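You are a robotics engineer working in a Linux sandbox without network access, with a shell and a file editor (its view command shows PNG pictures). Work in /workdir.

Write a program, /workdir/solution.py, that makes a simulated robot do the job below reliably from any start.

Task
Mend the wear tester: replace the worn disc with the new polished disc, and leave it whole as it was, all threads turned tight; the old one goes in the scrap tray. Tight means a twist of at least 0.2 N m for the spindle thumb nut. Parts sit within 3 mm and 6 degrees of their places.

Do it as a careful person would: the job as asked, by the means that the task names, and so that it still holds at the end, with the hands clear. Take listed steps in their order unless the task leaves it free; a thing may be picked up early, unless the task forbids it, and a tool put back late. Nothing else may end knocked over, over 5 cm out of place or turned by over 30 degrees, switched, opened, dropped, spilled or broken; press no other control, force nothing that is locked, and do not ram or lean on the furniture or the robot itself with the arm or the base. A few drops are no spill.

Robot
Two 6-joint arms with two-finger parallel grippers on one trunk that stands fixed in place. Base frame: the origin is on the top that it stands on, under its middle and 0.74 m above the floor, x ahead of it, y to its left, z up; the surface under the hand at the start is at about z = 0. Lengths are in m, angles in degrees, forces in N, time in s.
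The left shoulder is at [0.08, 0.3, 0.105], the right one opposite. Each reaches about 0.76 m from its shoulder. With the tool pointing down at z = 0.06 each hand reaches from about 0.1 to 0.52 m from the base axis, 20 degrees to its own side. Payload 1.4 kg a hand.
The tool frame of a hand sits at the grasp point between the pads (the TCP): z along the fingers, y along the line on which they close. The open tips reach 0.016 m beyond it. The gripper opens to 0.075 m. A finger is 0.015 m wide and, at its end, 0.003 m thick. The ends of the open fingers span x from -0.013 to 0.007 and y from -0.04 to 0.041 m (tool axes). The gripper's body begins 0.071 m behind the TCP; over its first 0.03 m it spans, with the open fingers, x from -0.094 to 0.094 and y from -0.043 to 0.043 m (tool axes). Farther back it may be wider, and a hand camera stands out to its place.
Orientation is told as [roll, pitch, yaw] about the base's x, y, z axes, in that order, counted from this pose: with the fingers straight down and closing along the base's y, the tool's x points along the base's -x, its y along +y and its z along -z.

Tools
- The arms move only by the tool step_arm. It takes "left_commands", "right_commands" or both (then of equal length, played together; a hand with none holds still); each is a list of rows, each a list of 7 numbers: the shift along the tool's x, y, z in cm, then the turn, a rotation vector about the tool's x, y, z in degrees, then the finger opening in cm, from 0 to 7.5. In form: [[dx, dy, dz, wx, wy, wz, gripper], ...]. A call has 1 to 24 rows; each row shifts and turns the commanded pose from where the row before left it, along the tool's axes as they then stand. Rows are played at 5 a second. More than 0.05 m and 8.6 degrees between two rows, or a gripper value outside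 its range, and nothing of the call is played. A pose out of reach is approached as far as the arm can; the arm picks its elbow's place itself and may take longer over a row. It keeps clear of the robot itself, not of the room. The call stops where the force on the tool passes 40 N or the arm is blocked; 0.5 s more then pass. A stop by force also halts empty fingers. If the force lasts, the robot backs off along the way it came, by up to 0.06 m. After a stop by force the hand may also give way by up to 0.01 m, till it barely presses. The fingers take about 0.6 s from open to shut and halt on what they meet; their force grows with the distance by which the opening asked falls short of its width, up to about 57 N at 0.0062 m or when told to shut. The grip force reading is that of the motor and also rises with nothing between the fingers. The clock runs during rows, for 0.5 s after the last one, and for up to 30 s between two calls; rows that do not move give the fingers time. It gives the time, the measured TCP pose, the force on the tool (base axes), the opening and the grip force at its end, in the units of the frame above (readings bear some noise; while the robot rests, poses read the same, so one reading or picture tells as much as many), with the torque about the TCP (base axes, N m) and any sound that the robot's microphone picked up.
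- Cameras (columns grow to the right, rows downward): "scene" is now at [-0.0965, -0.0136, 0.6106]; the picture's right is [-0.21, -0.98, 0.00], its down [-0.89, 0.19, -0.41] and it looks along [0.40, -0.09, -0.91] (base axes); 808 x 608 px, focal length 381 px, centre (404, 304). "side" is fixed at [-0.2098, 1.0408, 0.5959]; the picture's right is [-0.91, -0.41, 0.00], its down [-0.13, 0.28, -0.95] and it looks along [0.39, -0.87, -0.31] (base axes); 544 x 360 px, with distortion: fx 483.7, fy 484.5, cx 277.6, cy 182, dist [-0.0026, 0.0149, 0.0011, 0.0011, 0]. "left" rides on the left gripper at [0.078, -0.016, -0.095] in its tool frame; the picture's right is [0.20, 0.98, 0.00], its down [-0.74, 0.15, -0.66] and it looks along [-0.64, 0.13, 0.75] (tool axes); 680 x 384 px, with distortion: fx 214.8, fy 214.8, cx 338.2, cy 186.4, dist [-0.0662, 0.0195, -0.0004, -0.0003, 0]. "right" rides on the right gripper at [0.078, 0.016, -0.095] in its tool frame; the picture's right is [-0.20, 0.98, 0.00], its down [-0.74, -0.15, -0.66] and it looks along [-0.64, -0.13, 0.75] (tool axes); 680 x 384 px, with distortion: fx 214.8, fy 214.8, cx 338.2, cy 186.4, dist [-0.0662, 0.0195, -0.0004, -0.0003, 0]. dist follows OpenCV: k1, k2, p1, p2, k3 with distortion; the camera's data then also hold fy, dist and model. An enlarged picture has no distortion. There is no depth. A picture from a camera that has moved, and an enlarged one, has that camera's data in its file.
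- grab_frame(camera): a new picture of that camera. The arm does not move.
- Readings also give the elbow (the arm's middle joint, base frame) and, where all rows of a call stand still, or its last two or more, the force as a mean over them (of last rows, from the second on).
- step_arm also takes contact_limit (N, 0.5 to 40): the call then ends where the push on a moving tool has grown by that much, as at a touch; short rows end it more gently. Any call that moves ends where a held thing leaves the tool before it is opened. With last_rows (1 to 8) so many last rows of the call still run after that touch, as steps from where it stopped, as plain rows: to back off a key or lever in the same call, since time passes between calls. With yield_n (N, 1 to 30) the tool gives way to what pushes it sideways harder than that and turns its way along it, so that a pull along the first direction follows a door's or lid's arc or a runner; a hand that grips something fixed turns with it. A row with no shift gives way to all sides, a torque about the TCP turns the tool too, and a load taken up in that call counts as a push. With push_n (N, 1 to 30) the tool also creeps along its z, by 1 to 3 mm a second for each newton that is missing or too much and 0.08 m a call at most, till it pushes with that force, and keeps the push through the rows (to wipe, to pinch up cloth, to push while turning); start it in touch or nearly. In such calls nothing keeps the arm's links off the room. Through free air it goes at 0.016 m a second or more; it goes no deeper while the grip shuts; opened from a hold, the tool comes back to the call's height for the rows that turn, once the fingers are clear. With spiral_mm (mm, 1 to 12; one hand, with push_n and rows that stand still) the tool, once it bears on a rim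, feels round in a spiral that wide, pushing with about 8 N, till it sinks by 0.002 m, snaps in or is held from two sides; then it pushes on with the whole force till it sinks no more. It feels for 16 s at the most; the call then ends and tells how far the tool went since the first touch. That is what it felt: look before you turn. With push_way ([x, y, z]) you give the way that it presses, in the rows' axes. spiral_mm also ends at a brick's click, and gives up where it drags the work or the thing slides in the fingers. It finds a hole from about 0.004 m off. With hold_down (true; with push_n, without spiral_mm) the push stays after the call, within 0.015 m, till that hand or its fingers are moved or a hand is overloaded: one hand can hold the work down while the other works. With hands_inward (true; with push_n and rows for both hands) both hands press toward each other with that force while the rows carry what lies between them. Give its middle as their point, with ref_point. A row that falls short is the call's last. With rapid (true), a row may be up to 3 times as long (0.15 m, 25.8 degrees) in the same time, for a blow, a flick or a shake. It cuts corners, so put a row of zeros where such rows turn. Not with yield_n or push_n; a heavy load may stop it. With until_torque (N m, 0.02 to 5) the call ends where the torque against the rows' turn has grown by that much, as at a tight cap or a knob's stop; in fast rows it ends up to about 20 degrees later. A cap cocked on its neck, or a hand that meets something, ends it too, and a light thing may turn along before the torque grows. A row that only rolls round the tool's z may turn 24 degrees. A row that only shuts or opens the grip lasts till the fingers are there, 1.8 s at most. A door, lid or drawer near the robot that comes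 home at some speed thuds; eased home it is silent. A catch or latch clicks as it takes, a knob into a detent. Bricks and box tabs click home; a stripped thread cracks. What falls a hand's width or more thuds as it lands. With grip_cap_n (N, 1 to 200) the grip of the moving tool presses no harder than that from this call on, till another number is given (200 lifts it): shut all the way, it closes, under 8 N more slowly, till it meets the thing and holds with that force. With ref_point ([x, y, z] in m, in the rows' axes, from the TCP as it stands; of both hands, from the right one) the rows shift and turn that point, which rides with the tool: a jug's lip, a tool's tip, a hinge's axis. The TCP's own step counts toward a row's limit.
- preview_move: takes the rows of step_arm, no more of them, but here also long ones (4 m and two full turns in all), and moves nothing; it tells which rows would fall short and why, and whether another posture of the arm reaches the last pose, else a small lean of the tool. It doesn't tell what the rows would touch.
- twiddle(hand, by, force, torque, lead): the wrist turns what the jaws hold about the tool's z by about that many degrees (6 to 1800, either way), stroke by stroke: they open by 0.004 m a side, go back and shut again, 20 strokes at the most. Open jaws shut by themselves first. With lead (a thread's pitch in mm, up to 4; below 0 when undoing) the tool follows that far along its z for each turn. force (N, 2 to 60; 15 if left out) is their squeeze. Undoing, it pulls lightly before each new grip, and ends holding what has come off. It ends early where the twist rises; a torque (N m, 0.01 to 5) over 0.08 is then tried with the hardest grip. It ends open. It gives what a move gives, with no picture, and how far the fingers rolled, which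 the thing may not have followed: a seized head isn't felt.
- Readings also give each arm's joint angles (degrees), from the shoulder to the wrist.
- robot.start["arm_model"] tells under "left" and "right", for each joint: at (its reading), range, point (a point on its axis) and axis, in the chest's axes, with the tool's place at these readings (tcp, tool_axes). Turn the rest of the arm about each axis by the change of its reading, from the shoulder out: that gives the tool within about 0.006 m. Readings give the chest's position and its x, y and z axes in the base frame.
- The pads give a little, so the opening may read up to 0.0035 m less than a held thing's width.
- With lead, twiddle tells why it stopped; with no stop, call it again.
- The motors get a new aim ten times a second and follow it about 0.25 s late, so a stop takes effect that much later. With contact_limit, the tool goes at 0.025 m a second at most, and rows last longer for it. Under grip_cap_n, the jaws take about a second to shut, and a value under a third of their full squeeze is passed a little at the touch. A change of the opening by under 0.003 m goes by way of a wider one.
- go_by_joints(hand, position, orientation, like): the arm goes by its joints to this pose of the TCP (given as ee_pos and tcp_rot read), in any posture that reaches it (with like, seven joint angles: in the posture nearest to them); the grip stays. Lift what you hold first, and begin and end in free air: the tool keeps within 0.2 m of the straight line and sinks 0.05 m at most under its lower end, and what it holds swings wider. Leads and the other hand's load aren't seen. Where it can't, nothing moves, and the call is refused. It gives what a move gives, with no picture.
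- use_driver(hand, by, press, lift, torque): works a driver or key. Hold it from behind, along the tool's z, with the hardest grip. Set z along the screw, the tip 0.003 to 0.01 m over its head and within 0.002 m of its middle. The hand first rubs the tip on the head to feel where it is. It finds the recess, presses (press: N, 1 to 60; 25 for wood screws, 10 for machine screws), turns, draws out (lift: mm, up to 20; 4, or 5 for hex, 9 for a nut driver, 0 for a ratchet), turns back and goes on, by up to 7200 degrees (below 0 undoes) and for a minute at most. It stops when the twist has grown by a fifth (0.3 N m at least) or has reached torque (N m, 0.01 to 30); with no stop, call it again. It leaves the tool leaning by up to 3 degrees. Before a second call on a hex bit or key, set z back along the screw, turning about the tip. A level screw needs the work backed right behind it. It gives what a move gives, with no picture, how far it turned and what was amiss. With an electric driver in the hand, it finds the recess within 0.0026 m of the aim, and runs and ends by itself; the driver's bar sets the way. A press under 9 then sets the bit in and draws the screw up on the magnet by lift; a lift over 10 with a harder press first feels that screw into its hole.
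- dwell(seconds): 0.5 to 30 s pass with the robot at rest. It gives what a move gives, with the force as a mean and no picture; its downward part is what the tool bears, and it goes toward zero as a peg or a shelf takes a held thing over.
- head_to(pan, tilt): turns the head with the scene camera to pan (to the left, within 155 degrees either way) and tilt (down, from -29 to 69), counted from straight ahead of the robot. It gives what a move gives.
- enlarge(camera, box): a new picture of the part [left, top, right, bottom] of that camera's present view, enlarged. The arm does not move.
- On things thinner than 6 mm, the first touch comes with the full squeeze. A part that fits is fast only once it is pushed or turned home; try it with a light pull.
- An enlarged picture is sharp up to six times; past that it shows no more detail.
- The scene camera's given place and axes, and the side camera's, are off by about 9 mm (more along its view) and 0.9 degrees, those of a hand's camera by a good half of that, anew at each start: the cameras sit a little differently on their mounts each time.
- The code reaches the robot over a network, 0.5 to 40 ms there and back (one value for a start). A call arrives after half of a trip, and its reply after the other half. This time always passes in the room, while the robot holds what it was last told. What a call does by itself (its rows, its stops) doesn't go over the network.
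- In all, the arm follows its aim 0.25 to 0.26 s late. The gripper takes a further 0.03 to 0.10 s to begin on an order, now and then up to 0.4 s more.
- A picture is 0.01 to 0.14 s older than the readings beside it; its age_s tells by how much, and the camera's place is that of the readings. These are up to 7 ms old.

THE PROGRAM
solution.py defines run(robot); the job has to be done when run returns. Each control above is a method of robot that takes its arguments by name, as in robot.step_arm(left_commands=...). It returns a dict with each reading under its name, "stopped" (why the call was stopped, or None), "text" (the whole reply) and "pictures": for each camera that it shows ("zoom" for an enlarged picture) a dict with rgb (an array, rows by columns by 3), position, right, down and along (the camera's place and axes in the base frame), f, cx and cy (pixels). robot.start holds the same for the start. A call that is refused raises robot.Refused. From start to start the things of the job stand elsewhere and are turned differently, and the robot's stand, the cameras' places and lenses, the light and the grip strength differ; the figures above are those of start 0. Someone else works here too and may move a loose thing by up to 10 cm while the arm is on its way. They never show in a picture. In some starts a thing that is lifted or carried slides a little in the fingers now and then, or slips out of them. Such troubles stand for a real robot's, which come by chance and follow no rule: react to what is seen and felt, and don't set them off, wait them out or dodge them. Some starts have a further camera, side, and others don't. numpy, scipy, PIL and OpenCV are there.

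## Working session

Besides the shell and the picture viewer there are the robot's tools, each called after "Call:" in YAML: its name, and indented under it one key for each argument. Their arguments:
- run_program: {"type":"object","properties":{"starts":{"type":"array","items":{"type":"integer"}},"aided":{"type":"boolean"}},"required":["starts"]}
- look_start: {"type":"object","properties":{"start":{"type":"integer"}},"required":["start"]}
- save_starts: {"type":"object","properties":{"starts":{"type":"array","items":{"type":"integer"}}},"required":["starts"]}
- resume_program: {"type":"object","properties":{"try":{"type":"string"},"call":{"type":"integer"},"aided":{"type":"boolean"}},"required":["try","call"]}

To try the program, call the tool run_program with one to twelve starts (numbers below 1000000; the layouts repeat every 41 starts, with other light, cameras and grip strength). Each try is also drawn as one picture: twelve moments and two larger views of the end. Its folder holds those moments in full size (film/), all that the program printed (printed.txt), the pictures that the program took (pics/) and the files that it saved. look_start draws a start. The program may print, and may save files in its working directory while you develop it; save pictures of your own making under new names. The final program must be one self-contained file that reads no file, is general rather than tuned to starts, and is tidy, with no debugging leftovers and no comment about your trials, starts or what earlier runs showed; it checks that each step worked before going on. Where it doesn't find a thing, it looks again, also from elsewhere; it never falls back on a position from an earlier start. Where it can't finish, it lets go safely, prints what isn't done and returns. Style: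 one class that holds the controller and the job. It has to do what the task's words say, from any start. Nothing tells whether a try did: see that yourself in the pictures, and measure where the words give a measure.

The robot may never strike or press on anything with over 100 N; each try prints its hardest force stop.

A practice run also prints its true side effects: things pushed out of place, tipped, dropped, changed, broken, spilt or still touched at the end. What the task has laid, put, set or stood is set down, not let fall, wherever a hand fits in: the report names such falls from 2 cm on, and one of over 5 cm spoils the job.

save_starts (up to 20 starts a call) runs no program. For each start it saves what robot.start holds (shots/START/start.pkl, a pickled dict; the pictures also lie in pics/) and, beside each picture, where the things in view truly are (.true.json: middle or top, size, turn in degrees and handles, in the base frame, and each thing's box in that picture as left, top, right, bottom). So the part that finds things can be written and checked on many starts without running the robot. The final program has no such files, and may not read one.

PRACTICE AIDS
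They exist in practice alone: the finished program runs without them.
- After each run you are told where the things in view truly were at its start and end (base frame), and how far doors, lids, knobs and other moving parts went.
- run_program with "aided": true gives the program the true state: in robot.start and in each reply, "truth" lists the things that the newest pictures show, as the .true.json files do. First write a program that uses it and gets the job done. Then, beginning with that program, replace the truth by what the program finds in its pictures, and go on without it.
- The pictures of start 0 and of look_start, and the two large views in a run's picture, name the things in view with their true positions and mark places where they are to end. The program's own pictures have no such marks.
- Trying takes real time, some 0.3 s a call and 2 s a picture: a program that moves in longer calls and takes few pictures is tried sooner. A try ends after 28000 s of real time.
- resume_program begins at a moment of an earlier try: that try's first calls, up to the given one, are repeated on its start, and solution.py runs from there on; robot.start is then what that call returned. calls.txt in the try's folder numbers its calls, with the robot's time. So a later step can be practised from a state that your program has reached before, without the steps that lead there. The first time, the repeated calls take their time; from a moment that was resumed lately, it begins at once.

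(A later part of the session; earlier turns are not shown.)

```bash
cd /workdir/dev; cat p7_job.py
```

```text
# ---------------------------------------------------------------- the job

class WearTesterRepair:
    """Strips the tester, swaps its disc and builds it up again.

    Poses are kept in the base frame as the scene camera sees it. Each hand's readings are corrected
    by what its own camera shows. A step that goes wrong raises RuntimeError and is tried again.
    """

    def __init__(self, robot):
        self.robot = robot
        self.right, self.left = self.hands = [self.make_hand(name) for name in ('right', 'left')]
        self.active = self.right
        self.pin_known, self.tight = False, True
        self.nut_rise, self.misses = 0.0, 0
        self.first_pictures, self.leads = [], []
        self.scene_error = np.eye(4)
        self.places = {name: ('lost', shift(0.3)) for name in THINGS}
        self.places.update({name: (support, seat(name, support)) for name, support in AS_FOUND.items()})
        self.table = np.zeros(GRID.shape[:2])
        self.stray = np.ones(GRID.shape[:2])
        self.note(robot.start)
        for hand in self.hands:
            hand.aim = hand.read

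    def make_hand(self, name):
        start = self.robot.start
        return NS(name=name, arm=arm_geometry(start['arm_model'][name], np.array(start['chest position'])),
                  side=1 if name == 'left' else -1, lens=start['pictures'][name], mount=nominal_mount(name),
                  calibrated=False, offset=np.zeros(3), skew=np.eye(4), errors={}, trim=np.zeros(6),
                  opening=WIDE_OPEN, holds=None, width=0.0, stops=[])

    def other(self, hand):
        return self.left if hand is self.right else self.right

    def nearest_hand(self, T):
        return min(self.hands, key=lambda hand: distance_from(hand.arm, T))

    # ------------------------------------------------------------ readings and moves

    def note(self, reply):
        for hand in self.hands:
            if hand.name + '_ee_pos' in reply:
                hand.read = shift(*reply[hand.name + '_ee_pos'])
                hand.read[:3, :3] = Rotation.from_euler('xyz', reply[hand.name + '_tcp_rot'], degrees=True).as_matrix()
                hand.read = hand.read @ FINGERS_DOWN
                hand.gap = reply[hand.name + '_finger_gap']
                hand.twist = reply[hand.name + '_ft_torque'][2]
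        return reply

    def skew_at(self, hand, T):
        plane = turn(z=polar(hand.arm, T)[0])
        return plane @ hand.skew @ inv(plane)

    def pose(self, hand):
        """Where the tool truly is."""
        return at(self.skew_at(hand, hand.read) @ hand.read, hand.read[:3, 3] + hand.offset)

    def as_read(self, hand, T):
        """What the readings say when the tool truly is at T."""
        T = at(T, T[:3, 3] - hand.offset)
        return at(inv(self.skew_at(hand, T)) @ T, T[:3, 3])

    def learn_pose(self, hand, T):
        """Notes that the tool truly is at T, and remembers the readings' error hereabouts."""
        plane = turn(z=polar(hand.arm, hand.read)[0])
        hand.offset = T[:3, 3] - hand.read[:3, 3]
        hand.skew = at(inv(plane) @ T @ inv(hand.read) @ plane, 0)
        hand.errors = {xy: error for xy, error in hand.errors.items() if np.linalg.norm(T[:2, 3] - xy) > 0.08}
        hand.errors[tuple(T[:2, 3])] = hand.offset, hand.skew

    def expect_error(self, hand, T):
        """Takes on the readings' error that was seen nearest to T."""
        if hand.errors:
            hand.offset, hand.skew = hand.errors[min(hand.errors, key=lambda xy: np.linalg.norm(T[:2, 3] - xy))]

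    def play(self, hand, rows, **options):
        """Plays rows; after a stop the robot's aim is where the tool stands."""
        self.active = hand
        for first in range(0, len(rows), 24):
            reply = self.note(self.robot.step_arm(**{hand.name + '_commands': rows[first:first + 24]}, **options))
            if reply['stopped'] or any('out of reach' in key for key in reply):
                hand.aim, hand.trim = hand.read, np.zeros(6)
                return False
        return True

    def follow(self, hand, aims, pace=8 * MM, rest=1, **options):
        """Takes the robot's aim through these poses by at most pace a row; tells whether it got to the end."""
        rows, swing = [], min(pace * 6, (20 if options.get('rapid') else 8) * DEG)
        opening = 0.0 if hand.holds else hand.opening * 100
        for aim in aims:
            d = difference(aim, hand.aim)
            count = int(max(np.linalg.norm(d[:3]) / pace, np.linalg.norm(d[3:]) / swing)) + 1
            poses = [blend(hand.aim, aim, k / count) for k in range(count + 1)]
            for A, B in zip(poses, poses[1:]):
                step = inv(A) @ B
                rows.append([*step[:3, 3] * 100, *rotvec(step) / DEG, opening])
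            hand.aim = aim
        rows += [[0] * 6 + [opening]] * rest
        ended = self.play(hand, [[float(v) for v in row] for row in rows], **options)
        self.check_hold(hand)
        return ended

    def drive(self, hand, goals, pace=8 * MM, rest=1, **options):
        """Like follow, but for true poses of the tool."""
        return self.follow(hand, [nudged(self.as_read(hand, goal), hand.trim) for goal in goals], pace, rest, **options)

    def move(self, hand, goals, pace=8 * MM, **options):
        if not self.drive(hand, goals, pace, **options):
            hand.stops.append(self.pose(hand))
            raise RuntimeError(f'the {hand.name} arm was stopped on its way')

    def descend(self, hand, goal, tolerance=1 * MM, tries=3, height_counts=True):
        """Comes down on the goal and takes up the joints' lag, at the last with a hop."""
        lags = []
        for attempt in range(tries):
            lags.append(np.clip(difference(hand.aim, hand.read), -MOST_LAG, MOST_LAG))
            hand.trim = lags[-1] if attempt < 2 else np.r_[(lags[1] + lags[-1])[:2] / 2, lags[1][2:]]
            self.move(hand, [raised(goal, 10 * MM)] * (attempt > 1) + [goal], 6 * MM)
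            miss = difference(goal, self.pose(hand))
            if np.linalg.norm(miss * (1, 1, 0.7 if height_counts else 0.2, 0.05, 0.05, 0.05)) < tolerance:
                break
            if np.linalg.norm(miss[3:]) < 0.6 * DEG:
                goal = at(self.pose(hand), goal[:3, 3])
        return miss

    def set_fingers(self, hand, opening):
        hand.opening = min(opening, WIDE_OPEN)
        self.follow(hand, [], rest=3)

    def grip(self, hand, name, width):
        self.set_fingers(hand, 0.0)
        hand.width = width
        if abs(hand.gap - width + 0.5 * MM) > 4 * MM:
            self.lose(name)

    def check_hold(self, hand):
        if hand.holds and hand.gap < hand.width / 2:
            name, hand.holds = hand.holds, None
            self.lose(name, 'slipped out of the fingers')

    # ------------------------------------------------------------ what is where

    def root(self, name):
        """The thing that stands on the table and bears this one (or a hand, or 'lost')."""
        support = self.places[name][0]
        return name if support == 'table' else self.root(support) if support in THINGS else support

    def where(self, name):
        support, local = self.places[name]
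        if support in THINGS:
            return self.where(support) @ local
        holder = [hand for hand in self.hands if hand.name == support]
        return self.pose(holder[0]) @ local if holder else local

    def forget(self, name):
        if name == 'bridge' == self.places['pin'][0]:
            self.forget('pin')
        self.places[name] = ('lost', self.where(name))

    def lose(self, name, how='is not where it was'):
        self.forget(name)
        raise RuntimeError(f'the {name} {how}')

    def astray(self, name):
        """Whether a thing lies about otherwise than upright on the table."""
        support, T = self.places[name]
        return support == 'table' and (tilt_of(T) > 1 or T[2, 3] > 10 * MM)

    def bodies(self, root):
        return [(THINGS[name].solids, self.where(name)) for name in self.places if self.root(name) == root]

    def standing(self, but=None):
        """All bodies on the table, but those of one root."""
        return [body for name, (support, _) in self.places.items() if support == 'table' and name != but
                for body in self.bodies(name)]

    def ground(self, name):
        """All that a loose thing can lie on."""
        return self.standing(name) + [TABLE]

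    def assign(self, name, support, local):
        self.places[name] = (support, local)
        if name == 'bridge' and self.places['pin'][0] == 'bridge':
            drop = PIN_DROP.get(support, PIN_DROP['hand'])
            self.places['pin'] = ('bridge', shift(BUSH, 0, -drop) @ turn(z=yaw_of(self.places['pin'][1])))

    @contextmanager
    def supposing(self, name, support, local):
        """For the time being, takes a part to be there."""
        last = self.places[name]
        self.assign(name, support, local)
        try:
            yield
        finally:
            self.assign(name, *last)

    def extent(self, name):
        """How far a part, with what it bears and what goes through it, reaches below and above its foot."""
        bodies = [(THINGS[name].solids, np.eye(4))]
        bodies += [(THINGS[other].solids, local) for other, (support, local) in self.places.items() if support == name]
        heights = corners_of(bodies)[:, 2]
        return max(-heights.min(), 0.0), max(heights.max(), engagement(name, self.places[name][0]))

    def gripper(self, hand):
        return finger_solids(hand.gap) + GRIPPER_BODY, self.pose(hand)

    def links(self, hand, read):
        """The arm as segments with their radii."""
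        joints = [hand.arm.base, *posture(hand.arm, read).joints]
        return list(zip(joints, joints[1:], (0.05, 0.055, 0.05, 0.045, 0.04)))

    # ------------------------------------------------------------ looking

    def picture(self, camera, box=None):
        if box is None:
            return self.robot.grab_frame(camera=camera)['pictures'][camera]
        return self.robot.enlarge(camera=camera, box=box)['pictures']['zoom']

    def scene_view(self, box=None):
        view = make_view(self.picture('scene', box))
        view.pose = self.scene_error @ view.pose
        return view

    def hand_view(self, hand, points=None):
        """A picture by the hand's camera, enlarged on these points."""
        lens = make_view(hand.lens, self.pose(hand) @ hand.mount)
        return make_view(self.picture(hand.name, None if points is None else zoom_box(lens, points)), lens.pose)

    def fit(self, view, bodies, others, pivot, sigma, search, spacing, enough=0.0):
        return fit_shapes(view, bodies, others, pivot, np.array(sigma), search, spacing, enough)

    def calibrate(self, hand):
        """Finds how the camera sits on the hand from the outline of the open fingers."""
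        fingers = self.gripper(hand)
        outline = np.vstack([line for solid in fingers[0] for line in solid.lines])
        view = self.hand_view(hand, padded(carry(fingers[1], outline), 8 * MM))
        found = self.fit(view, [(fingers[0] + BACKDROP, fingers[1])], [], fingers[1], [0.004] * 3 + [0.006] * 3,
                         0.012, 1.5 * MM, GOOD_FIT)
        hand.calibrated = found.share > 0.68
        if hand.calibrated:
            hand.mount = inv(fingers[1]) @ inv(found.motion) @ fingers[1] @ hand.mount

    def introduce(self, hand):
        """Before a hand's first work: ties its readings to the scene by a look at the tester from afar."""
        if hand.errors:
            return
        bearing = polar(hand.arm, self.where('tester'))[0]
        if not hand.calibrated:
            self.set_fingers(hand, WIDE_OPEN)
            self.calibrate(hand)
        for aside in (0, -25, 25):
            if not hand.calibrated:
                self.look_out(hand, bearing + aside)
                self.calibrate(hand)
        if not hand.calibrated:
            raise RuntimeError(f'the {hand.name} camera does not show its fingers')
        self.look_out(hand, bearing)
        if not any(self.look_at(hand, 'tester', search) for search in (0.03, 0.06, 0.1)):
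            self.lose('tester')

    def hidden(self, view, bodies, margin=12 * MM):
        """Pixels of a view that the robot or these bodies cover."""
        clouds = [padded(carry(T, solid.corners), margin) for solids, T in bodies for solid in solids]
        clouds += [padded(np.array([POLE[0], POLE[1] / 2]), POLE[2])]
        for hand in self.hands:
            solids, T = self.gripper(hand)
            clouds += [padded(carry(T, solid.corners), 5 * MM) for solid in solids]
            if np.linalg.norm(view.pose[:3, 3] - T[:3, 3]) > 0.15:
                clouds += [padded(np.array([a, b]), 1.2 * radius) for a, b, radius in self.links(hand, hand.read)]
                clouds += [corners_of([(CAMERA_BODY, T)] + self.bodies(hand.name))]
        return outline_mask(view, clouds)

    def survey(self):
        """Notes where the table is bare and where things other than the job's stand; gives the picture."""
        view = self.scene_view()
        colours, seen = top_view(view, self.hidden(view, self.standing()), 0.0)
        bare = cv2.medianBlur(likeness(colours, GREEN).astype(np.float32), 3) > 0.3
        self.table[seen] = np.where(bare, 1, -1)[seen]
        self.map_strays()
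        self.overview = NS(**{**vars(view), 'rgb': None})
        return view.rgb

    def map_strays(self):
        stray = cv2.morphologyEx((self.table < 0).astype(np.uint8), cv2.MORPH_OPEN, np.ones((5, 5))) > 0
        self.stray = (distance_transform_edt(~stray) - distance_transform_edt(stray)) * CELL

    def enter(self, name, T):
        """Notes a thing that was found; the table that it hides no longer counts as taken by a stray."""
        self.assign(name, 'table', T)
        if name == 'bridge' and self.astray(name) and self.places['pin'][0] == 'table':
            self.forget('pin')  # it may still be in the bush
        covered = outline_mask(self.overview, [padded(corners_of(self.bodies(name)), 12 * MM)])
        self.table[(sample(covered, project(self.overview, GRID)) > 0) & (self.table < 0)] = 0
        self.map_strays()

    def view_by(self, hand, points=None):
        """A picture by a hand's camera, or the scene's if there is no hand, enlarged on these points."""
        if hand:
            return self.hand_view(hand, points)
        return self.scene_view(None if points is None else zoom_box(self.overview, points))

    def spot(self, name, hand=None):
        """Looks for a thing that stands upright anywhere on the table."""
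        wide, others = self.view_by(hand), self.obstacles(None)
        hidden = self.hidden(wide, self.standing() + [(ARM_FOOT, shift(*each.arm.base)) for each in self.hands])
        with self.supposing(name, 'table', np.eye(4)):
            shape = self.bodies(name)

        def fit_at(view, T, sigma, search, enough=0.0):
            bodies = [(solids, T @ local) for solids, local in shape]
< truncated lines 314-815 >
...ised(goal, aim)], 4 * MM)
            high = self.pose(hand)[2, 3] - goal[2, 3]
            if before - high < 2 * MM or (high < 2.5 * MM and high - aim > 5 * MM):
                break
        self.move(hand, [raised(goal, high - 2 * MM)], rest=0)
        return high

    def release(self, hand, name, support, local):
        """Opens the fingers and takes them up past the part; a tool that leans far first draws back."""
        hand.holds = None
        self.assign(name, support, local)
        self.set_fingers(hand, hand.width + 2 * FINGER_ROOM)
        T = self.pose(hand) @ shift(z=-0.025 * (tilt_of(self.pose(hand)) < 144))
        top = corners_of([(THINGS[name].solids, self.where(name))])[:, 2].max()
        rise = max(top + self.extent(name)[1] - THINGS[name].height + 0.02 - carry(T, FINGERTIP)[2], 0)
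        self.move(hand, [self.reachable(hand, raised(T, share * rise)) for share in np.linspace(0, 1, 4)], 0.012)

    def set_down(self, hand):
        name, part = hand.holds, THINGS[hand.holds]
        self.survey()
        down = resting_grip(part, self.places[name][1])
        if down is None:
            self.let_go(hand)
            self.lose(name, 'sat too badly in the fingers')
        self.misses = 0
        goal = self.parking(hand, name, down)
        margin = self.extent(name)[0] + (0.04 if down.tilt else 0.012)
        self.hover(hand, raised(goal, margin + 0.028))
        self.descend(hand, self.reachable(hand, raised(goal, margin)), tries=1)
        high = self.touch_down(hand, raised(goal, max(-lowest(finger_solids(hand.gap), goal), 0)))
        if high < 0.02:
            self.learn_pose(hand, raised(self.pose(hand), -high))
        T = tipped(part, self.where(name), down.rest)
        self.release(hand, name, 'table', settled(part, raised(T, -lowest(part.solids, T)), [TABLE]))
        if down.tilt or high > 0.02 or not self.look_at(hand, name, 0.012):
            fit = self.examine(name)
            if not fit:
                self.lose(name)
            self.enter(name, fit.pose)

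    def let_go(self, hand):
        """Lowers the load onto whatever is under it, and leaves it there."""
        name = hand.holds
        self.touch_down(hand, raised(self.pose(hand), -lowest(THINGS[name].solids, self.where(name))))
        self.release(hand, name, 'table', self.where(name))

    def put_on(self, hand, target):
        name = hand.holds
        depth = engagement(name, target)
        T = self.stance_on(hand, name, target, inv(self.places[name][1]))[1]
        local = inv(self.where(target)) @ T @ self.places[name][1]
        play = 9 * MM * (self.misses > 0) if target == 'tray' else 1.2 * MM * (self.misses > 1)
        aside = turn(z=137 * self.misses)[:3, 0] * play

        def goal(height=0.0):
            return self.where(target) @ shift(*aside + height * UP) @ local @ inv(self.places[name][1])

        hover = depth + 0.028 + self.extent(name)[0] / 2
        if target == 'pin' and not self.pin_known:
            self.hover_over(hand, target, goal(hover) @ shift(-0.025))
            self.check_seat(hand, 'pin')
        self.hover_over(hand, target, goal(hover))
        self.look_at_load(hand)
        self.descend(hand, self.reachable(hand, goal(depth + 0.012)), tries=1)
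        self.misses += 1
        if name == 'nut':
            self.screw(hand, goal(THREAD))
        else:
            self.look_at(hand, target)
            self.descend(hand, goal(depth + 0.003), height_counts=False)
            self.pin_known = False
            if self.touch_down(hand, goal()) > (10 if target == 'tray' else 3) * MM:
                raise RuntimeError(f'the {name} did not go home')
        self.misses = 0
        self.release(hand, name, target, local)
        if name != 'nut':
            self.look_at(hand, target)
            self.check_seat(hand, name)

    # ------------------------------------------------------------ the thumb nut

    def rehearse(self, hand, T, way):
        """Rolls the tool from the pose T about the spindle, from end to end of the wrist's range, in the way
        that loosens (1) or tightens (-1). Gives this stroke with the aims that keep the tool on its course."""
        def rolled(spin):
            axis = self.where('tester')
            return self.reachable(hand, axis @ turn(z=spin - polar(hand.arm, T)[5]) @ inv(axis) @ T, 5.5, 6.5)

        free = [spin for spin in range(-120, 121, 5) if self.room(hand, rolled(spin)) > 5.5]
        if len(free) < 10:
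            raise RuntimeError('the nut is out of reach')
        spins = np.linspace(min(free), max(free), 5)[::way]
        midway, stances, aims = rolled(spins[2]), [rolled(spin) for spin in spins], []
        for stance in stances:
            hand.trim = difference(hand.aim, hand.read)
            self.move(hand, [midway] * (not aims) + [stance], 0.06, rapid=True)
            self.look_at(hand, 'tester')
            aims.append(nudged(hand.aim, difference(stance, self.pose(hand))))
        return NS(first=stances[0], angle=spins[-1] - spins[0], aims=aims)

    def roll(self, hand, aims):
        if not self.follow(hand, aims, 0.06, rapid=True):
            raise RuntimeError(f'the {hand.name} wrist was stopped')

    def roll_back(self, hand, stroke, height):
        """Returns to the stroke's beginning and brings the whole stroke over the spindle at this height."""
        self.roll(hand, stroke.aims[-2::-1])
        if not self.look_at(hand, 'tester'):
            self.lose('tester')
        miss = difference(at(stroke.first, (*stroke.first[:2, 3], height)), self.pose(hand))
        stroke.aims = [nudged(aim, miss) for aim in stroke.aims]
        self.follow(hand, stroke.aims[:1], rest=0)

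    def nut_level(self):
        """The tool's height when it grips the nut."""
        return self.where('nut')[2, 3] + THINGS['nut'].tips + FINGERTIP[2]

    def nut_turned(self, angle):
        self.nut_rise = np.clip(self.nut_rise + PITCH * angle / 360, 0, THREAD)
        self.places['nut'] = ('tester', raised(seat('nut', 'tester'), self.nut_rise))
        self.tight = False

    def take_nut(self, hand, stroke):
        self.set_fingers(hand, NUT_OPENING)
        self.roll_back(hand, stroke, self.nut_level())
        self.grip(hand, 'nut', THINGS['nut'].width)

    def comes_up(self, hand, level):
        """Tries the nut with a light pull; if it comes up from this level, it stays up."""
        aim, before = hand.aim, hand.read[2, 3]
        self.follow(hand, [raised(aim, 13 * MM)], 5 * MM)
        if hand.read[2, 3] - before > 3 * MM:
            self.look_at(hand, 'tester')
            if self.pose(hand)[2, 3] - level > 3 * MM:
                return True
        self.follow(hand, [aim], rest=0)
        return False

    def unscrew(self, hand, T):
        """Turns the nut off, stroke by stroke, and ends holding it."""
        self.set_fingers(hand, NUT_OPENING)
        stroke = self.rehearse(hand, T, 1)
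        for _ in range(int(1.7 * THREAD / PITCH * 360 / stroke.angle)):
            self.take_nut(hand, stroke)
            self.roll(hand, stroke.aims[1:])
            self.nut_turned(stroke.angle)
            if self.nut_rise > THREAD - 2 * PITCH and self.comes_up(hand, self.nut_level()):
                self.nut_rise = THREAD
                return
        raise RuntimeError('the nut does not come off')

    def screw(self, hand, T):
        """Starts the held nut on the thread, which it meets with the tool at T, runs it down and tightens it."""
        stroke = self.rehearse(hand, raised(T, 9 * MM), -1)
        self.roll_back(hand, stroke, stroke.first[2, 3])
        self.descend(hand, raised(stroke.first, -6 * MM))
        self.move(hand, [raised(stroke.first, -18 * MM)], 3 * MM)
        self.follow(hand, [raised(aim, -16 * MM) for aim in stroke.aims[1:]], 0.03)
        stroke.aims = [raised(aim, -10 * MM) for aim in stroke.aims]
        self.follow(hand, stroke.aims[-1:], rest=0)
        if self.comes_up(hand, T[2, 3]):
            raise RuntimeError('the nut did not catch the thread')
        hand.holds = None
        self.nut_turned(stroke.angle)
        self.tighten(hand, stroke)

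    def tighten(self, hand, stroke):
        """Runs the nut down; near its seat in short steps, until the twist is great enough."""
        for _ in range(int(1.7 * THREAD / PITCH * 360 / -stroke.angle)):
            self.take_nut(hand, stroke)
            self.nut_turned(stroke.angle)
            if self.nut_rise > PITCH / 3:
                self.roll(hand, stroke.aims[1:])
                continue
            for A, B in zip(stroke.aims, stroke.aims[1:]):
                for share in (0.25, 0.5, 0.75, 1.0):
                    self.roll(hand, [blend(A, B, share)])
                    if hand.twist > TIGHT:
                        self.nut_rise, self.tight = 0.0, True
                        return
        raise RuntimeError('the nut does not get tight')

    def retighten(self, plan):
        self.approach('nut', plan)
        self.tighten(plan.hand, self.rehearse(plan.hand, self.where('nut') @ plan.grasp, -1))
        self.release(plan.hand, 'nut', 'tester', seat('nut', 'tester'))

    # ------------------------------------------------------------ the whole job

    def is_at(self, name, target):
        support, local = self.places[name]
        if support != target or target == 'table':
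            return support == target and (name == 'pin' or not self.astray(name))
        return self.tight if name == 'nut' else (local - seat(name, target))[2, 3] < 3 * MM

    def transfer(self, name, target):
        """Brings a part from wherever it is now to the target; one that lies awkwardly is first stood on the table."""
        for turns in range(8):
            self.find_lost()
            if self.is_at(name, target):
                return
            if target == 'pin':
                self.transfer('pin', 'bridge')
            if name == 'bridge' == self.places['pin'][0] and 45 < tilt_of(self.where(name)) < 105:
                if self.plan('pin', 'table').merit > -10 * (1 + turns):
                    self.transfer('pin', 'table')
                    continue
            self.free_hands(name)
            hand = next((hand for hand in self.hands if hand.holds == name), None)
            if hand is None:
                plan = self.plan(name, target)
                if plan.merit < -35:
                    self.lose(self.root(name), 'is out of reach')
                hand = plan.hand
                self.make_way(hand)
                if name == 'nut' and self.places[name][0] == target and self.nut_rise < THREAD:
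                    self.retighten(plan)
                    continue
                self.pick(name, plan)
            self.make_way(hand)
            if target != 'table' and self.can_fit(hand, target):
                self.put_on(hand, target)
            else:
                self.set_down(hand)
        raise RuntimeError(f'the {name} cannot be taken in the right way')

    def free_hands(self, but=None):
        for hand in self.hands:
            if hand.holds not in (None, but):
                self.set_down(hand)

    def can_fit(self, hand, target):
        """Whether the held part sits in the fingers so that it can go on the target."""
        name, held = hand.holds, self.places[hand.holds][1]
        if 180 - tilt_of(held) > {'nut': 6, 'pin': MOST_LEAN + 5}.get(name, TABLE_LEAN):
            return False
        if hand is self.left and target != 'tray':
            return False
        return self.misses % 5 < 4 and self.stance_on(hand, name, target, inv(held))[0] > -5

    def in_the_way(self, hand):
        return polar(hand.arm, hand.read)[0] * hand.side < 30

    def stand_aside(self, hand):
        if self.in_the_way(hand):
            self.look_out(hand, 50 * hand.side)

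    @contextmanager
    def arms_aside(self):
        """For the time being, takes each arm to be where it waits while the other works."""
        reads = self.right.read, self.left.read
        for hand in filter(self.in_the_way, self.hands):
            hand.read = lookout(hand.arm, 50 * hand.side)
        try:
            yield
        finally:
            self.right.read, self.left.read = reads

    def make_way(self, hand):
        """Takes the other arm out of this one's way, and makes this one ready."""
        self.stand_aside(self.other(hand))
        self.introduce(hand)

    def back_off(self):
        """After a setback: lifts the hand from among the things or, where that can't be, swings it to its own side."""
        hand = self.active
        if not hand.holds:
            self.set_fingers(hand, max(hand.gap + 2 * FINGER_ROOM, NUT_OPENING))
        lifted = [raised(self.pose(hand), rise) for rise in (0.015, 0.03, 0.045)]
        if not self.drive(hand, [self.reachable(hand, T) for T in lifted if T[2, 3] < 0.22]):
            q = polar(hand.arm, self.pose(hand))
            aside = from_polar(hand.arm, q + (6 * hand.side, np.clip(0.27 - q[1], -0.03, 0.03), 0, 0, 0, 0))
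            if self.clearance(hand, aside, self.cloud(hand), self.obstacles(hand))[0] > 0:
                self.drive(hand, [self.reachable(hand, aside)])

    def find_lost(self):
        for name in THINGS:
            if self.places[name][0] == 'lost':
                self.find(name)

    def persist(self, action, *arguments):
        self.right.stops, self.left.stops = [], []
        for attempt in range(8):
            try:
                if attempt:
                    self.back_off()
                return action(*arguments)
            except (RuntimeError, self.robot.Refused) as setback:
                print('Setback:', setback)
        raise RuntimeError('too many setbacks')

    def prepare(self):
        self.first_pictures = [self.survey()]
        self.find_lost()
        self.make_way(self.right)
        self.first_pictures.append(self.survey())
        self.look_out(self.right, -80)
        self.first_pictures.append(self.survey())

    def withdraw(self):
        """Sets down whatever is held and takes the hands clear."""
        for hand in (hand for hand in self.hands if hand.holds):
            try:
                self.set_down(hand)
            except RuntimeError:
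                if hand.holds:
                    self.let_go(hand)
        for hand in self.active, self.other(self.active):
            self.look_out(hand, 50 * hand.side)

    def run(self):
        remaining = list(STEPS)
        try:
            self.persist(self.prepare)
            while remaining:
                self.persist(self.transfer, *remaining[0])
                remaining.pop(0)
        except (RuntimeError, LookupError) as reason:
            print(f'Not done ({reason}):', '; '.join(f'{name} to {target}' for name, target in remaining))
        try:
            self.persist(self.withdraw)
        except RuntimeError:
            print('The hands could not be taken clear.')


def run(robot):
    WearTesterRepair(robot).run()
```

```bash
cd /workdir/dev; sed -n 310,580p p7_job.py
```

```text
            shape = self.bodies(name)

        def fit_at(view, T, sigma, search, enough=0.0):
            bodies = [(solids, T @ local) for solids, local in shape]
            found = self.fit(view, bodies + [TABLE], others, T, sigma, search, 2.5 * MM, enough)
            return found, found.motion @ T

        guesses = [fit_at(wide, T, [0.02, 0.02, 0.008, 0.01, 0.01, 0.12], 0.02)
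                   for T in likely_places(wide, hidden, THINGS[name], 4)]
        guesses = [(found.merit, T) for found, T in guesses if abs(found.d[2]) < 0.035 and self.within_reach(T)]
        if not guesses:
            return False
        T = max(guesses, key=lambda guess: guess[0])[1]
        view = self.view_by(hand, padded(carry(T, corners_of(shape)), 0.025))
        found, T = fit_at(view, T, [0.01] * 3 + [0.02, 0.02, 0.05], 0.01, GOOD_FIT)
        if found.share < 0.55 or found.count < 25:
            return False
        if name == 'tester':
            self.right.errors, self.left.errors = {}, {}
        if name == 'tester' and not hand:
            self.scene_error = upright(T, 0) @ inv(T) @ self.scene_error
        else:
            T = at(T, back_project(view, project(view, T[:3, 3]), 0.0)[0])
        self.enter(name, upright(T, 0))
        return True

    def identify(self, name, view, guesses, sigma, search, pivot=None, least=0.45):
        """A part's fits from these guesses that find the least share of its edges, the best first.
        A round part is rather taken to rest on a face."""
        part, fits = THINGS[name], []
        others = [body for body in self.obstacles(None) if body[0] is not part.solids] + [TABLE]
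        for T in guesses:
            slack = 3 if pivot is None and (part is BRIDGE or nearest_rest(part, T) is None) else 1
            fit = self.fit(view, [(part.solids, T)], others, shift(*middle(part, T)) if pivot is None else pivot,
                           np.multiply(sigma, (1, 1, 1, slack, slack, 1)), search, part.spacing)
            fit.seen = fit.motion @ T
            if fit.share > least and fit.count > 20 and fit.evidence > 0:
                match = colour_match(view, (part.solids, fit.seen), others)
                askew = part is not BRIDGE and nearest_rest(part, fit.seen) is None
                fit.score = fit.evidence * (0.05 + min(match, 0.3)) * (0.8 if askew else 1.0)
                if name != 'pin' or pivot is not None or match > 0.3:
                    fits.append(fit)
        return sorted(fits, key=lambda fit: -fit.score)

    def recognise(self, name, view, guesses, sigma, search, least=0.45):
        """The best fit of a loose part that is neither misplaced nor mimicked by other things, or None."""
        part, ground = THINGS[name], self.ground(name)
        for fit in self.identify(name, view, guesses, sigma, search, least=least):
            fit.pose, body = settled(part, fit.seen, ground), (part.solids, fit.seen)
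            if lowest(*body) > -0.03 and not misplaced(part, fit.pose, ground) and not mimicked(view, body, ground):
                whole = len(visible_edges(view, [body], [], part.spacing).points)
                fit.sure = fit.share > GOOD_FIT and fit.count > 0.4 * whole
                return fit
        return None

    def within_reach(self, T):
        return T[0, 3] > -0.12 and distance_from(self.nearest_hand(T).arm, T) < 0.6

    def may_lie_at(self, T):
        """Whether a place is within reach and not within a large stray, which may bear pictures of the parts."""
        near = np.linalg.norm(GRID[..., :2] - T[:2, 3], axis=-1) < 0.05
        return self.within_reach(T) and self.stray[near].min(initial=0) > -0.05

    def search(self, name, hand=None):
        """Looks for a part that may lie anyhow and anywhere, and follows up new leads from close by; tells whether
        one was beyond doubt."""
        part, wide, last, ground = THINGS[name], self.view_by(hand), self.where(name), self.ground(name)
        alike = ['tray'] if part is BRIDGE else THINGS if hand and name.endswith('disc') else AS_FOUND
        alike = [(THINGS[other].solids, self.where(other)) for other in alike
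                 if other != 'tester' and self.root(other) in THINGS]
        (base, *fittings), tester = THINGS['tester'].solids, self.where('tester')
        hidden = self.hidden(wide, alike + [(fittings, tester)] * name.endswith('disc'),
                             (15 if part is BRIDGE else 2) * MM)
        pixels = sightings(wide, [] if hand else self.first_pictures, hidden, carry(tester, base.corners), part,
                           last[:3, 3])
        candidates = (list(bridge_poses(wide, pixel, hidden, ground) if part is BRIDGE
                           else round_poses(wide, pixel, part, ground)) for pixel in pixels)
        sigma, fits = [0.008, 0.008, 0.015 if part is BRIDGE else 0.002, 0.05, 0.05, 0.25], []
        for guesses in islice((guesses for guesses in candidates if guesses and self.may_lie_at(guesses[0])), 4):
            view = self.view_by(hand, padded(corners_of([(part.solids, T) for T in guesses]), 0.025))
            fits.append(self.recognise(name, view, guesses, sigma, 0.014, 0.5 if name == 'pin' else 0.6))
        for fit in sorted(filter(None, fits), key=lambda fit: -fit.score):
            if all(np.linalg.norm(middle(part, fit.pose) - lead.place) > 0.012 for lead in self.leads):
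                with self.supposing(name, 'table', fit.pose):
                    close = self.examine(name)
                self.leads.append(NS(place=middle(part, fit.pose), fit=close))
                if close and close.sure:
                    self.enter(name, close.pose)
                    return True
        return False

    def search_nearby(self, name):
        """Looks for a part from close over the place where it was lost."""
        T = self.where(name)
        with self.supposing(name, 'table', upright(T, np.clip(T[2, 3], 0, 0.05))):
            hand = self.look_over(name)
            self.look_beside(hand, name, WIDE)
        return self.search(name, hand)

    def look_over(self, name):
        """Brings the camera of a hand close over a part, where little hides it; gives that hand."""
        part, T = THINGS[name], self.where(name)
        hand = self.right if np.all(polar(self.right.arm, T)[:2] < (75, 0.5)) else self.nearest_hand(T)
        self.make_way(hand)
        hand.opening = WIDE_OPEN
        bearing, radius, height = polar(hand.arm, shift(*middle(part, T)))[:3] + (0, 0, 0.05 * (part is BRIDGE))
        points, cloud, posts = carry(T, surface_points(part.solids, 8 * MM)), self.cloud(hand), []
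        for roll, rise, inward in product((0, -50, 50, -100, 100), (0.07, 0.09, 0.11, 0.14, 0.18), (0, 0.04, 0.08)):
            post = from_polar(hand.arm, [bearing, max(radius - inward, 0.17), height + rise, 0, 0, roll])
            post = self.reachable(hand, post)
            known, stray, ease = self.clearance(hand, post, cloud, self.obstacles(hand))
            camera, screens = make_view(hand.lens, post @ hand.mount), [(finger_solids(WIDE_OPEN), post)]
            seen = np.mean((cast(self.obstacles(hand, name) + screens, camera.pose[:3, 3], points)[0] > 1)
                           & in_picture(camera, project(camera, points), 70))
            merit = 5 * seen - (rise + inward / 2) / 0.05 - abs(roll) / 100 - 30 * (self.room(hand, post) < 3)
            posts.append((merit + min(known, 0.02) / 0.002 + min(stray, 0.01) / 0.02 + ease, post))
        self.hover(hand, max(posts, key=lambda post: post[0])[1])
        return hand

    def examine(self, name):
        """Takes a close look at a loose part; gives the fit of how it lies, or None if it isn't there."""
        part, hand = THINGS[name], self.look_over(name)
        self.look_beside(hand, name, WIDE)
        guesses = rivals(part, self.where(name))
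        view = self.hand_view(hand, padded(corners_of([(part.solids, T) for T in guesses]), 0.02))
        sigma = [0.01, 0.01, 0.015 if part is BRIDGE else 0.004, 0.05, 0.05, 0.25]
        fit = self.recognise(name, view, guesses, sigma, 0.022)
        if fit and part is BRIDGE:  # its ends are much alike, so it is tried the other way round again
            fit = self.recognise(name, view, rivals(part, fit.seen), sigma, 0.022)
        if fit:
            self.learn_pose(hand, raised(self.pose(hand), (middle(part, fit.pose) - middle(part, fit.seen))[2]))
        return fit

    def spot_on_seat(self, name):
        """Looks by a hand's camera whether a lost part sits on one of its vacant seats, or is perched above it."""
        taken = [(support, SEATS.get((other, support))) for other, (support, _) in self.places.items()]
        for (part, support), place in SEATS.items():
            if part != name or self.root(support) not in THINGS or (support, place) in taken:
                continue
            home, free = seat(name, support), engagement(name, support)
            with self.supposing(name, support, raised(home, free * (name != 'pin'))):
                hand = self.look_over(name)
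            if not self.look_at(hand, support, WIDE, [(THINGS[name].solids, self.where(support) @ home)]):
                continue
            rises = np.arange(-8 * MM, free, 2 * MM) if name == 'pin' else [self.nut_rise * (name == 'nut'), free]
            if self.sits(hand, name, support, [raised(home, rise) for rise in rises]):
                return True
        return False

    def find(self, name):
        """Looks for a thing; where it doesn't show, with the arms elsewhere and by the right hand's camera.
        A doubtful find counts only once there is no better one anywhere."""
        self.leads = []
        if name in AS_FOUND:
            self.free_hands()
            if self.spot_on_seat(name):
                return
        look = self.search if name in AS_FOUND else self.spot
        if look(name) or (name in AS_FOUND and self.search_nearby(name)):
            return
        self.stand_aside(self.left)
        if self.root('tester') in THINGS:
            self.introduce(self.right)
        for bearing, roll in LOOKOUTS:
            self.look_out(self.right, bearing, roll)
            if look(name) or look(name, self.right):
                return
        doubtful = [lead.fit for lead in self.leads if lead.fit]
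        if doubtful:
            self.enter(name, max(doubtful, key=lambda fit: fit.score).pose)
        elif name == 'stand' == self.places['new disc'][0]:
            self.lose('new disc')
        else:
            raise LookupError(f'the {name} is nowhere to be seen')

    def look_out(self, hand, bearing, roll=0):
        self.hover(hand, lookout(hand.arm, bearing, roll))

    def look_beside(self, hand, name, search):
        """For a part that lies loose on the tester: corrects the hand's pose by the tester."""
        if self.places[name][0] == 'table' and middle(THINGS[name], self.where(name))[2] > 0.035:
            self.look_at(hand, 'tester', search)

    def look_at(self, hand, name, search=NARROW, cover=()):
        """Corrects the hand's pose, and the place of a thing on the table, by the hand's camera; tells whether
        the thing was seen. It may be off by search, and hidden in part by the bodies of cover."""
        self.look_beside(hand, name, search)
        root = self.root(name)
        bodies, T, thing = self.bodies(root), self.where(root), THINGS[root]
        view = self.hand_view(hand, padded(corners_of(bodies), search + 0.002))
        others = self.standing(root) + [self.gripper(hand), *self.bodies(hand.name), *cover]
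        pivot = at(turn(z=yaw_of(T)), middle(thing, T) + thing.height / 2 * UP)

        def within(search):
            sigma = [0.01, 0.01, 0.004, 0.02, 0.02, 0.06] if root in AS_FOUND else [search / 3] * 3 + [0.05] * 3
            if search == NARROW:
                sigma = [0.003, 0.003, 0.002, 0.012, 0.012, 0.02]
            if self.astray(root):
                sigma[3:] = 0.05, 0.05, 0.08
            enough = 0.9 if root == 'bridge' else GOOD_FIT  # its long edges also fit when it is shifted along them
            return self.fit(view, bodies + [TABLE], others, pivot, sigma, search, thing.spacing,
                            enough * (search > NARROW))

        found = within(search)
        if search == NARROW and found.share < 0.6:
            found = max(found, within(WIDE), key=lambda fit: fit.share + 0.1 * (fit is found))
        if found.share < (0.5 if search == NARROW else 0.54) or found.count < 25:
            return False
        seen = found.motion @ T
        if root != 'tester':
            T = settled(thing, seen, self.ground(root)) if self.astray(root) else upright(seen, T[2, 3])
        elif hand.errors and exceeds(upright(seen, 0), T, MOST_JUMP):
            self.lose('tester')
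        pose = T @ inv(seen) @ self.pose(hand)
        if exceeds(pose, hand.read, MOST_ERROR):
            return False
        self.places[root] = ('table', T)
        self.learn_pose(hand, pose)
        return True

    def sits(self, hand, name, support, seats):
        """Whether the hand's camera sees a part at one of these places on a support; notes at which. Of the pin it
        also notes how it leans in its bush."""
        part, base, pivot = THINGS[name], self.where(support), None
        guesses = [base @ local for local in seats]
        sigma, search = [0.0007, 0.0007, 0.001, 0.01, 0.01, 0.005], 0.0
        if support == 'tray':
            sigma, search = [0.015, 0.015, 0.002, 0.02, 0.02, 0.01], 0.03
        if name == 'pin':
            sigma = [0.002] * 3 + [0.08, 0.08, 0.2] if self.astray(support) else [0.0002] * 3 + [0.02, 0.02, 0.2]
            search, pivot = 0.005, base @ shift(BUSH, 0, 12 * MM)
        view = self.hand_view(hand, padded(corners_of([(part.solids, T) for T in guesses]), search + 0.006))
        fits = self.identify(name, view, guesses, sigma, search, pivot)
        if not fits:
            return False
        seen = inv(base) @ fits[0].seen
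        local = min(seats, key=lambda local: abs(local[2, 3] - seen[2, 3]))
        if search == 0 and (abs(local[2, 3] - seen[2, 3]) > 5 * MM or tilt_of(seen) > 5):
            return False
        self.assign(name, support, seen if name == 'pin' else local)
        self.pin_known = name == 'pin'
        return True

    def check_seat(self, hand, name):
        """Makes sure that a part sits where it was put."""
        support, local = self.places[name]
        if not self.sits(hand, name, support, [local]):
            self.lose(name)
        if name == 'bridge' and self.places['pin'][0] == 'bridge':
            self.check_seat(hand, 'pin')

    def look_at_load(self, hand):
        """Corrects how the held part sits in the fingers."""
        name = hand.holds
        T = self.where(name)
        bodies = [(THINGS[name].solids, T)]
        others = [body for body in self.bodies(hand.name) if body[0] is not THINGS[name].solids]
        view = self.hand_view(hand, padded(corners_of(bodies), 0.008))
        pivot = self.pose(hand)
        found = self.fit(view, bodies, others + self.standing() + [self.gripper(hand), TABLE], pivot,
                         [0.002, 0.0007, 0.002, 0.01, 0.04, 0.01], 0.005, 1.2 * MM)
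        if found.share > 0.45 and found.count > 20:
            self.places[name] = (hand.name, inv(pivot) @ found.motion @ T)

    # ------------------------------------------------------------ planning

    def room(self, hand, T):
        return posture(hand.arm, self.as_read(hand, T)).room

    def reachable(self, hand, T, room=3.5, most=45):
        """T, leaning outward (by most degrees at most) and then less to the side, so that it is within reach."""
```

```bash
cd /workdir/dev; sed -n 580,820p p7_job.py
```

```text
        """T, leaning outward (by most degrees at most) and then less to the side, so that it is within reach."""
        q = polar(hand.arm, T)
        choices = (from_polar(hand.arm, q - (0, 0, 0, lean, ease * q[4], 0))
                   for ease in (0, 0.3, 0.6, 1) for lean in np.arange(0, most, 1.5))
        return next((choice for choice in choices if self.room(hand, choice) > room), T)

    def cloud(self, hand):
        """Points all over the hand and its load, in the tool frame."""
        return np.vstack([hand_cloud(round(hand.gap if hand.holds else max(hand.gap, hand.opening), 2))]
                         + [carry(inv(self.pose(hand)) @ T, surface_points(solids, 0.012))
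                            for solids, T in self.bodies(hand.name)])

    def clearance(self, hand, T, cloud, bodies):
        """For a cloud on the tool at T: its and the forearm's distance to known things, its distance to strays,
        and its ease, which falls below zero near the arm's own base, the other's foot or where it was stopped."""
        points, own = carry(T, cloud), self.links(hand, self.as_read(hand, T))
        other = self.other(hand)
        forearm = np.vstack([np.linspace(*own[2][:2], 6), own[4][1]]) + hand.offset
        both = np.vstack([forearm, points])
        distances = [distance_to_segment(both, a, b) - radius - 0.025 for a, b, radius in self.links(other, other.read)]
        distances += [distance_to_segment(both, *POLE[:2]) - POLE[2], distance_to_bodies(both, bodies), both[:, 2]]
        nearest = np.min(distances, 0)
        inner = min(distance_to_segment(points, a, b).min() - radius for a, b, radius in own[:2] + [hand.arm.foot])
        foot = distance_to_segment(points - hand.offset, *other.arm.foot[:2]).min() - other.arm.foot[2]
        stops = sum(not exceeds(T, stop, (0.04, 25 * DEG)) for stop in hand.stops)
        return (min(nearest[:7].min() - own[2][2], nearest[7:].min()), cell_values(self.stray, points).min(),
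                -(min(inner - 0.025, foot, 0) / 0.013) ** 2 - 6 * stops)

    def obstacles(self, hand, but=None):
        bodies = [(THINGS[name].solids, self.where(name)) for name in self.places
                  if but not in (name, self.places[name][0]) and self.root(name) in THINGS]
        return bodies + [self.gripper(other) for other in self.hands if other is not hand]

    def best_stance(self, hand, name, place, grip, spins, rise):
        """The best of the turns about a part's axis for the tool to work there and rise: (merit, tool pose)."""
        cloud = hand_cloud(min(THINGS[name].width + 2 * FINGER_ROOM, WIDE_OPEN))
        cloud, bodies = cloud[cloud[:, 2] < -12 * MM], self.obstacles(hand, name)
        best = (-np.inf, None)
        for spin in spins:
            T = place @ turn(z=spin) @ grip
            room = min(self.room(hand, T), self.room(hand, raised(T, rise)))
            merit = 0.3 * min(room, 12) - (polar(hand.arm, T)[5] / 80) ** 2
            if merit + 5 > best[0]:
                known, stray, ease = self.clearance(hand, T, cloud, bodies)
                merit += min(known, 0.02) / 0.005 + min(stray, 0.02) / 0.02 + ease - 20 * (room < 1 or known < 3 * MM)
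                best = max(best, (merit, T), key=lambda stance: stance[0])
        return best

    def stance_on(self, hand, name, target, grip):
        place = self.where(target) @ seat(name, target)
        if target == 'tray':  # where the tray stands by an arm's foot, its far side is used
            away = (place[:3, 3] - self.nearest_hand(place).arm.base) * (1, 1, 0)
            place = shift(*unit(away) * np.clip(0.17 - np.linalg.norm(away), 0, 12 * MM)) @ place
        return self.best_stance(hand, name, place, grip, [0] if name == 'bridge' else range(0, 360, 10),
                                engagement(name, target) + 0.008)

    def plan_grasp(self, name, target, hands):
        """The hand, and the tool's pose on a part, that suit both where it stands and where it is to go."""
        part, support, place, plans = THINGS[name], self.places[name][0], self.where(name), []
        tips = part.tips if support in THINGS else max(part.tips, 0.8 * MM)
        for hand, (rank, lean), flip in product(hands, enumerate(part.leans), (0, 180) if part is BRIDGE else (0,)):
            grip = grip_on(part, lean, tips)
            if part is BRIDGE:  # the pin has to rise between the gripper's body and its camera
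                grip = shift(BUSH) @ turn(z=flip) @ shift(0.02 + 0.09 * np.tan(lean * DEG)) @ grip
            merit, T = self.best_stance(hand, name, place, grip, range(0, 360, part.symmetry or 10),
                                        engagement(name, support) + 0.008)
            if target != 'table':
                merit = min(merit, self.stance_on(hand, name, target, grip)[0])
            plans.append(NS(merit=merit - 0.15 * rank + 2 * (hand is hands[0]), hand=hand, grasp=inv(place) @ T,
                            width=part.width, way=place[:3, 2], swing=np.eye(4), out=UP))
        return max(plans, key=lambda plan: plan.merit)

    def plan_rescue(self, name):
        """A grasp on a part that lies awkwardly; best one by which it can be stood upright."""
        part, T = THINGS[name], self.where(name)
        in_bush, best = self.places[name][0] == 'bridge', NS(merit=-np.inf)
        # Raised about its tip, a pin that lies in its bush rolls the bridge over and comes out of it.
        swing = at(tipped(part, T, 30), T[:3, 3]) @ inv(T) if in_bush else np.eye(4)
        own = carry(T, surface_points(part.solids, 8 * MM))
        for hand, (tool, width) in product(self.hands, grips_around(part, T)):
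            way = -tool[:3, 2]
            out = (swing @ T)[:3, 2] if in_bush else way
            path = [shift(*back * way) @ tool for back in (0, 0.02, 0.04, 0.06)]
            path += [shift(*back * out) @ swing @ tool for back in (0, 0.06) if in_bush]
            room = min(self.room(hand, pose) for pose in path)
            down = room > 1 and resting_grip(part, inv(tool) @ T)
            if not down:
                continue
            awkward = tilt_of(inv(T) @ tool @ FINGERS_DOWN) / 5 if name == 'pin' else down.rest / 18
            merit = (0.3 * min(room, 10) - 2 * (hand is self.left) - abs(down.tilt - down.rest) / 10 - awkward
                     - (polar(hand.arm, tool)[5] / 100) ** 2 + way[2]
                     - np.linalg.norm(tool[:3, 3] - middle(part, T)) / 0.03)
            if merit + 7 < best.merit:
                continue
            bodies, cloud = self.obstacles(hand, name), hand_cloud(min(width + 2 * FINGER_ROOM, WIDE_OPEN))
            scrape = min(distance_to_bodies(own + out * back, bodies).min() for back in (0.01, 0.02, 0.04))
            bodies += self.bodies(name)[1:]
            known, stray, ease = np.min([self.clearance(hand, raised(pose, 4 * MM), cloud, bodies) for pose in path], 0)
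            merit += (min(known, 4 * MM) + min(scrape, 0) * (not in_bush)) / MM - 10 * (known < MM)
            merit += min(stray, 0.02) / 0.007 + ease
            if merit > best.merit:
                best = NS(merit=merit, hand=hand, grasp=inv(T) @ tool, width=width, way=way, swing=swing, out=out)
        return best

    def plan(self, name, target):
        """How to take a part for its way to the target or, where that can't be, for setting it down more handily."""
        with self.arms_aside():
            if name == 'pin' or (tilt_of(self.where(name)) > 45 if name == 'bridge' else self.astray(name)):
                return self.plan_rescue(name)
            plan = self.plan_grasp(name, target, [self.left, self.right] if target == 'tray' else [self.right])
            if plan.merit < -5 and self.places[name][0] == 'table':
                plan = self.plan_grasp(name, 'table', self.hands) if name == 'bridge' else plan
                plan = self.plan_rescue(name) if plan.merit < -5 else plan
                plan.merit -= 10
            return plan

    def parking(self, hand, name, down):
        """A tool pose that sets the held part down on bare table, clear of everything and handy for taking it again."""
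        part, held = THINGS[name], self.places[name]
        home = self.where('tray' if AS_LEFT[name] == 'tray' else 'tester')
        taker = self.nearest_hand(home) if AS_LEFT[name] == 'tray' else self.right
        under = distance_to_bodies((GRID + 0.003 * UP).reshape(-1, 3), self.standing()).reshape(self.table.shape)
        free = distance_transform_edt((self.table > 0) & (under > 0.005)) * CELL
        grip = turn(z=-yaw_of(down.tool @ FINGERS_DOWN)) @ down.tool
        lying = settled(part, tipped(part, grip @ held[1], down.rest), [TABLE])
        shape = carry(lying, surface_points(part.solids, 0.01))
        usual = hand is taker and down.tilt == 0 and tilt_of(grip) > 152 and part is not BRIDGE
        stances = []
        for roll in (0, -30, 30) if usual else range(-150, 181, 30):
            spots = []
            for bearing, radius in product(np.arange(-110, 111, 5), np.arange(0.19, 0.39, 0.015)):
                place = shift(*taker.arm.base) @ turn(z=bearing) @ shift(radius) @ turn(z=roll)
                margin = cell_values(free, carry(place, shape)).min()
                far = np.linalg.norm(place[:2, 3] - home[:2, 3])
                if margin > 0.012 and distance_from(hand.arm, place) < 0.5:
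                    spots.append((min(margin, 0.055) / 0.012 - far / 0.25 - abs(radius - 0.27) / 0.15, place))
            tried = [(merit + self.best_stance(hand, name, raised(place, 5 * MM), grip, [0], 0.03)[0], place)
                     for merit, place in sorted(spots, key=lambda spot: -spot[0])[:40]]
            if tried:
                merit, place = max(tried, key=lambda stance: stance[0])
                if down.rest or part is BRIDGE or hand is not taker:
                    with self.supposing(name, 'table', place @ lying):
                        merit += 2 * max(self.plan(name, AS_LEFT[name]).merit, -15)
                stances.append((merit, place @ grip))
        if not stances:
            raise RuntimeError(f'there is no free place for the {name}')
        return max(stances, key=lambda stance: stance[0])[1]

    def travel(self, hand, goal):
        """Goes to a pose in free air by the lowest and shortest way that is clear and within reach. Only near
        its ends may the way be as tight as they are."""
        cloud, bodies, ends = self.cloud(hand), self.obstacles(hand), [self.pose(hand), goal]

        def margins(poses):
            return np.array([(*self.clearance(hand, T, cloud, bodies), self.room(hand, T)) for T in poses])

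        tight, (start, end) = margins(ends), [polar(hand.arm, T) for T in ends]
        (_, far, top), best = np.maximum(start, end)[:3], (-np.inf, None)
        for inward, lift in product(np.arange(0, max(far - 0.13, 0.01), 0.05), LIFTS):
            cost = (abs(lift) + inward) / 0.1
            if -cost < best[0]:
                continue
            corners = np.array([start] * 3 + [end] * 3)
            corners[1:5, 2] = min(top + lift, max(top, 0.25))
            corners[2:4, 1] = np.minimum(corners[2:4, 1], max(far - inward, 0.18))
            path = [self.reachable(hand, from_polar(hand.arm, q)) for a, b in zip(corners, corners[1:])
                    for q in np.linspace(a, b, int(np.ceil(np.linalg.norm((b - a) / WAYPOINT))) + 1)[1:]] or [goal]
            away = np.array([[np.linalg.norm((T - E)[:2, 3]) for E in ends] for T in path])
            wanted = np.minimum((tight + away[..., None] * (0.4, 0.2, 0, 0)).min(1), (0.03, 0.015, 0, 3))
            gaps = margins(path)
            cost += np.sum(np.maximum(wanted - gaps, 0).max(0) / (2 * MM, 8 * MM, 1, 0.5))
            cost += np.sum(np.maximum((0.02, 0) - gaps[:, :2], 0) / (0.015, 0.05))
            best = max(best, (-cost, path), key=lambda way: way[0])
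        hand.trim = np.zeros(6)
        self.move(hand, best[1], 0.03)

    # ------------------------------------------------------------ handling parts

    def hover(self, hand, goal):
        self.expect_error(hand, goal)
        self.travel(hand, self.reachable(hand, goal))

    def hover_over(self, hand, name, goal):
        """Brings the tool to a pose over a thing and makes sure that the thing is there."""
        self.hover(hand, goal)
        if not self.look_at(hand, name, WIDE):
            self.lose(self.root(name))

    def approach(self, name, plan):
        """Brings the open fingers to just short of a part."""
        hand = plan.hand

        def goal(back):
            return shift(*plan.way * back) @ self.where(name) @ plan.grasp

        tips = carry(goal(0), FINGERTIP)
        above = ((corners_of([(THINGS[name].solids, self.where(name))]) - tips) @ plan.way).max()
        top = above + self.extent(name)[1] - THINGS[name].height
        threaded = (name, self.places[name][0]) == ('nut', 'tester')
        hand.opening = NUT_OPENING if threaded else min(plan.width + 2 * FINGER_ROOM, WIDE_OPEN)
        self.hover_over(hand, name, goal(top + 0.025))
        self.descend(hand, self.reachable(hand, goal(min(above + 0.006, 0.022))), tries=1)

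    def pick(self, name, plan):
        hand, support = plan.hand, self.places[name][0]
        threaded = (name, support) == ('nut', 'tester')
        self.approach(name, plan)
        free = not threaded or self.nut_rise >= THREAD
        if free:
            self.look_at(hand, name)
            self.descend(hand, self.where(name) @ plan.grasp, 1.2 * MM)
            self.grip(hand, name, plan.width)
            held = centred(THINGS[name], inv(self.pose(hand)) @ self.where(name), inv(plan.grasp))
        if threaded and not (free and self.comes_up(hand, self.nut_level())):
            self.unscrew(hand, self.where(name) @ plan.grasp)
            held = inv(plan.grasp)
        rise = 0.03 if self.astray(name) else engagement(name, support) + 0.008
        if name == 'bridge' == self.places['pin'][0] and tilt_of(self.where(name)) > 45:
            self.forget('pin')  # head down, it slides out
            rise = 0.07
        self.assign(name, hand.name, held)
        hand.holds = name
        if support == 'bridge':
            self.forget('bridge')
            self.move(hand, [plan.swing @ self.pose(hand)], 3 * MM)
        clear = shift(*plan.out * rise) @ self.pose(hand)
        away = self.reachable(hand, shift(*plan.out * (0.018 + self.extent(name)[0])) @ clear)
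        self.move(hand, [clear, away], 6 * MM)
        self.look_at_load(hand)

    def touch_down(self, hand, goal):
        """Lowers the load until it no longer follows, then eases off; gives its height over the goal."""
        high = self.pose(hand)[2, 3] - goal[2, 3]
        for _ in range(8):
            before, aim = high, max(high - PRESS, min(high, 0) - PRESS / 2)
            self.move(hand, [raised(goal, aim)], 4 * MM)
            high = self.pose(hand)[2, 3] - goal[2, 3]
            if before - high < 2 * MM or (high < 2.5 * MM and high - aim > 5 * MM):
                break
        self.move(hand, [raised(goal, high - 2 * MM)], rest=0)
        return high
```

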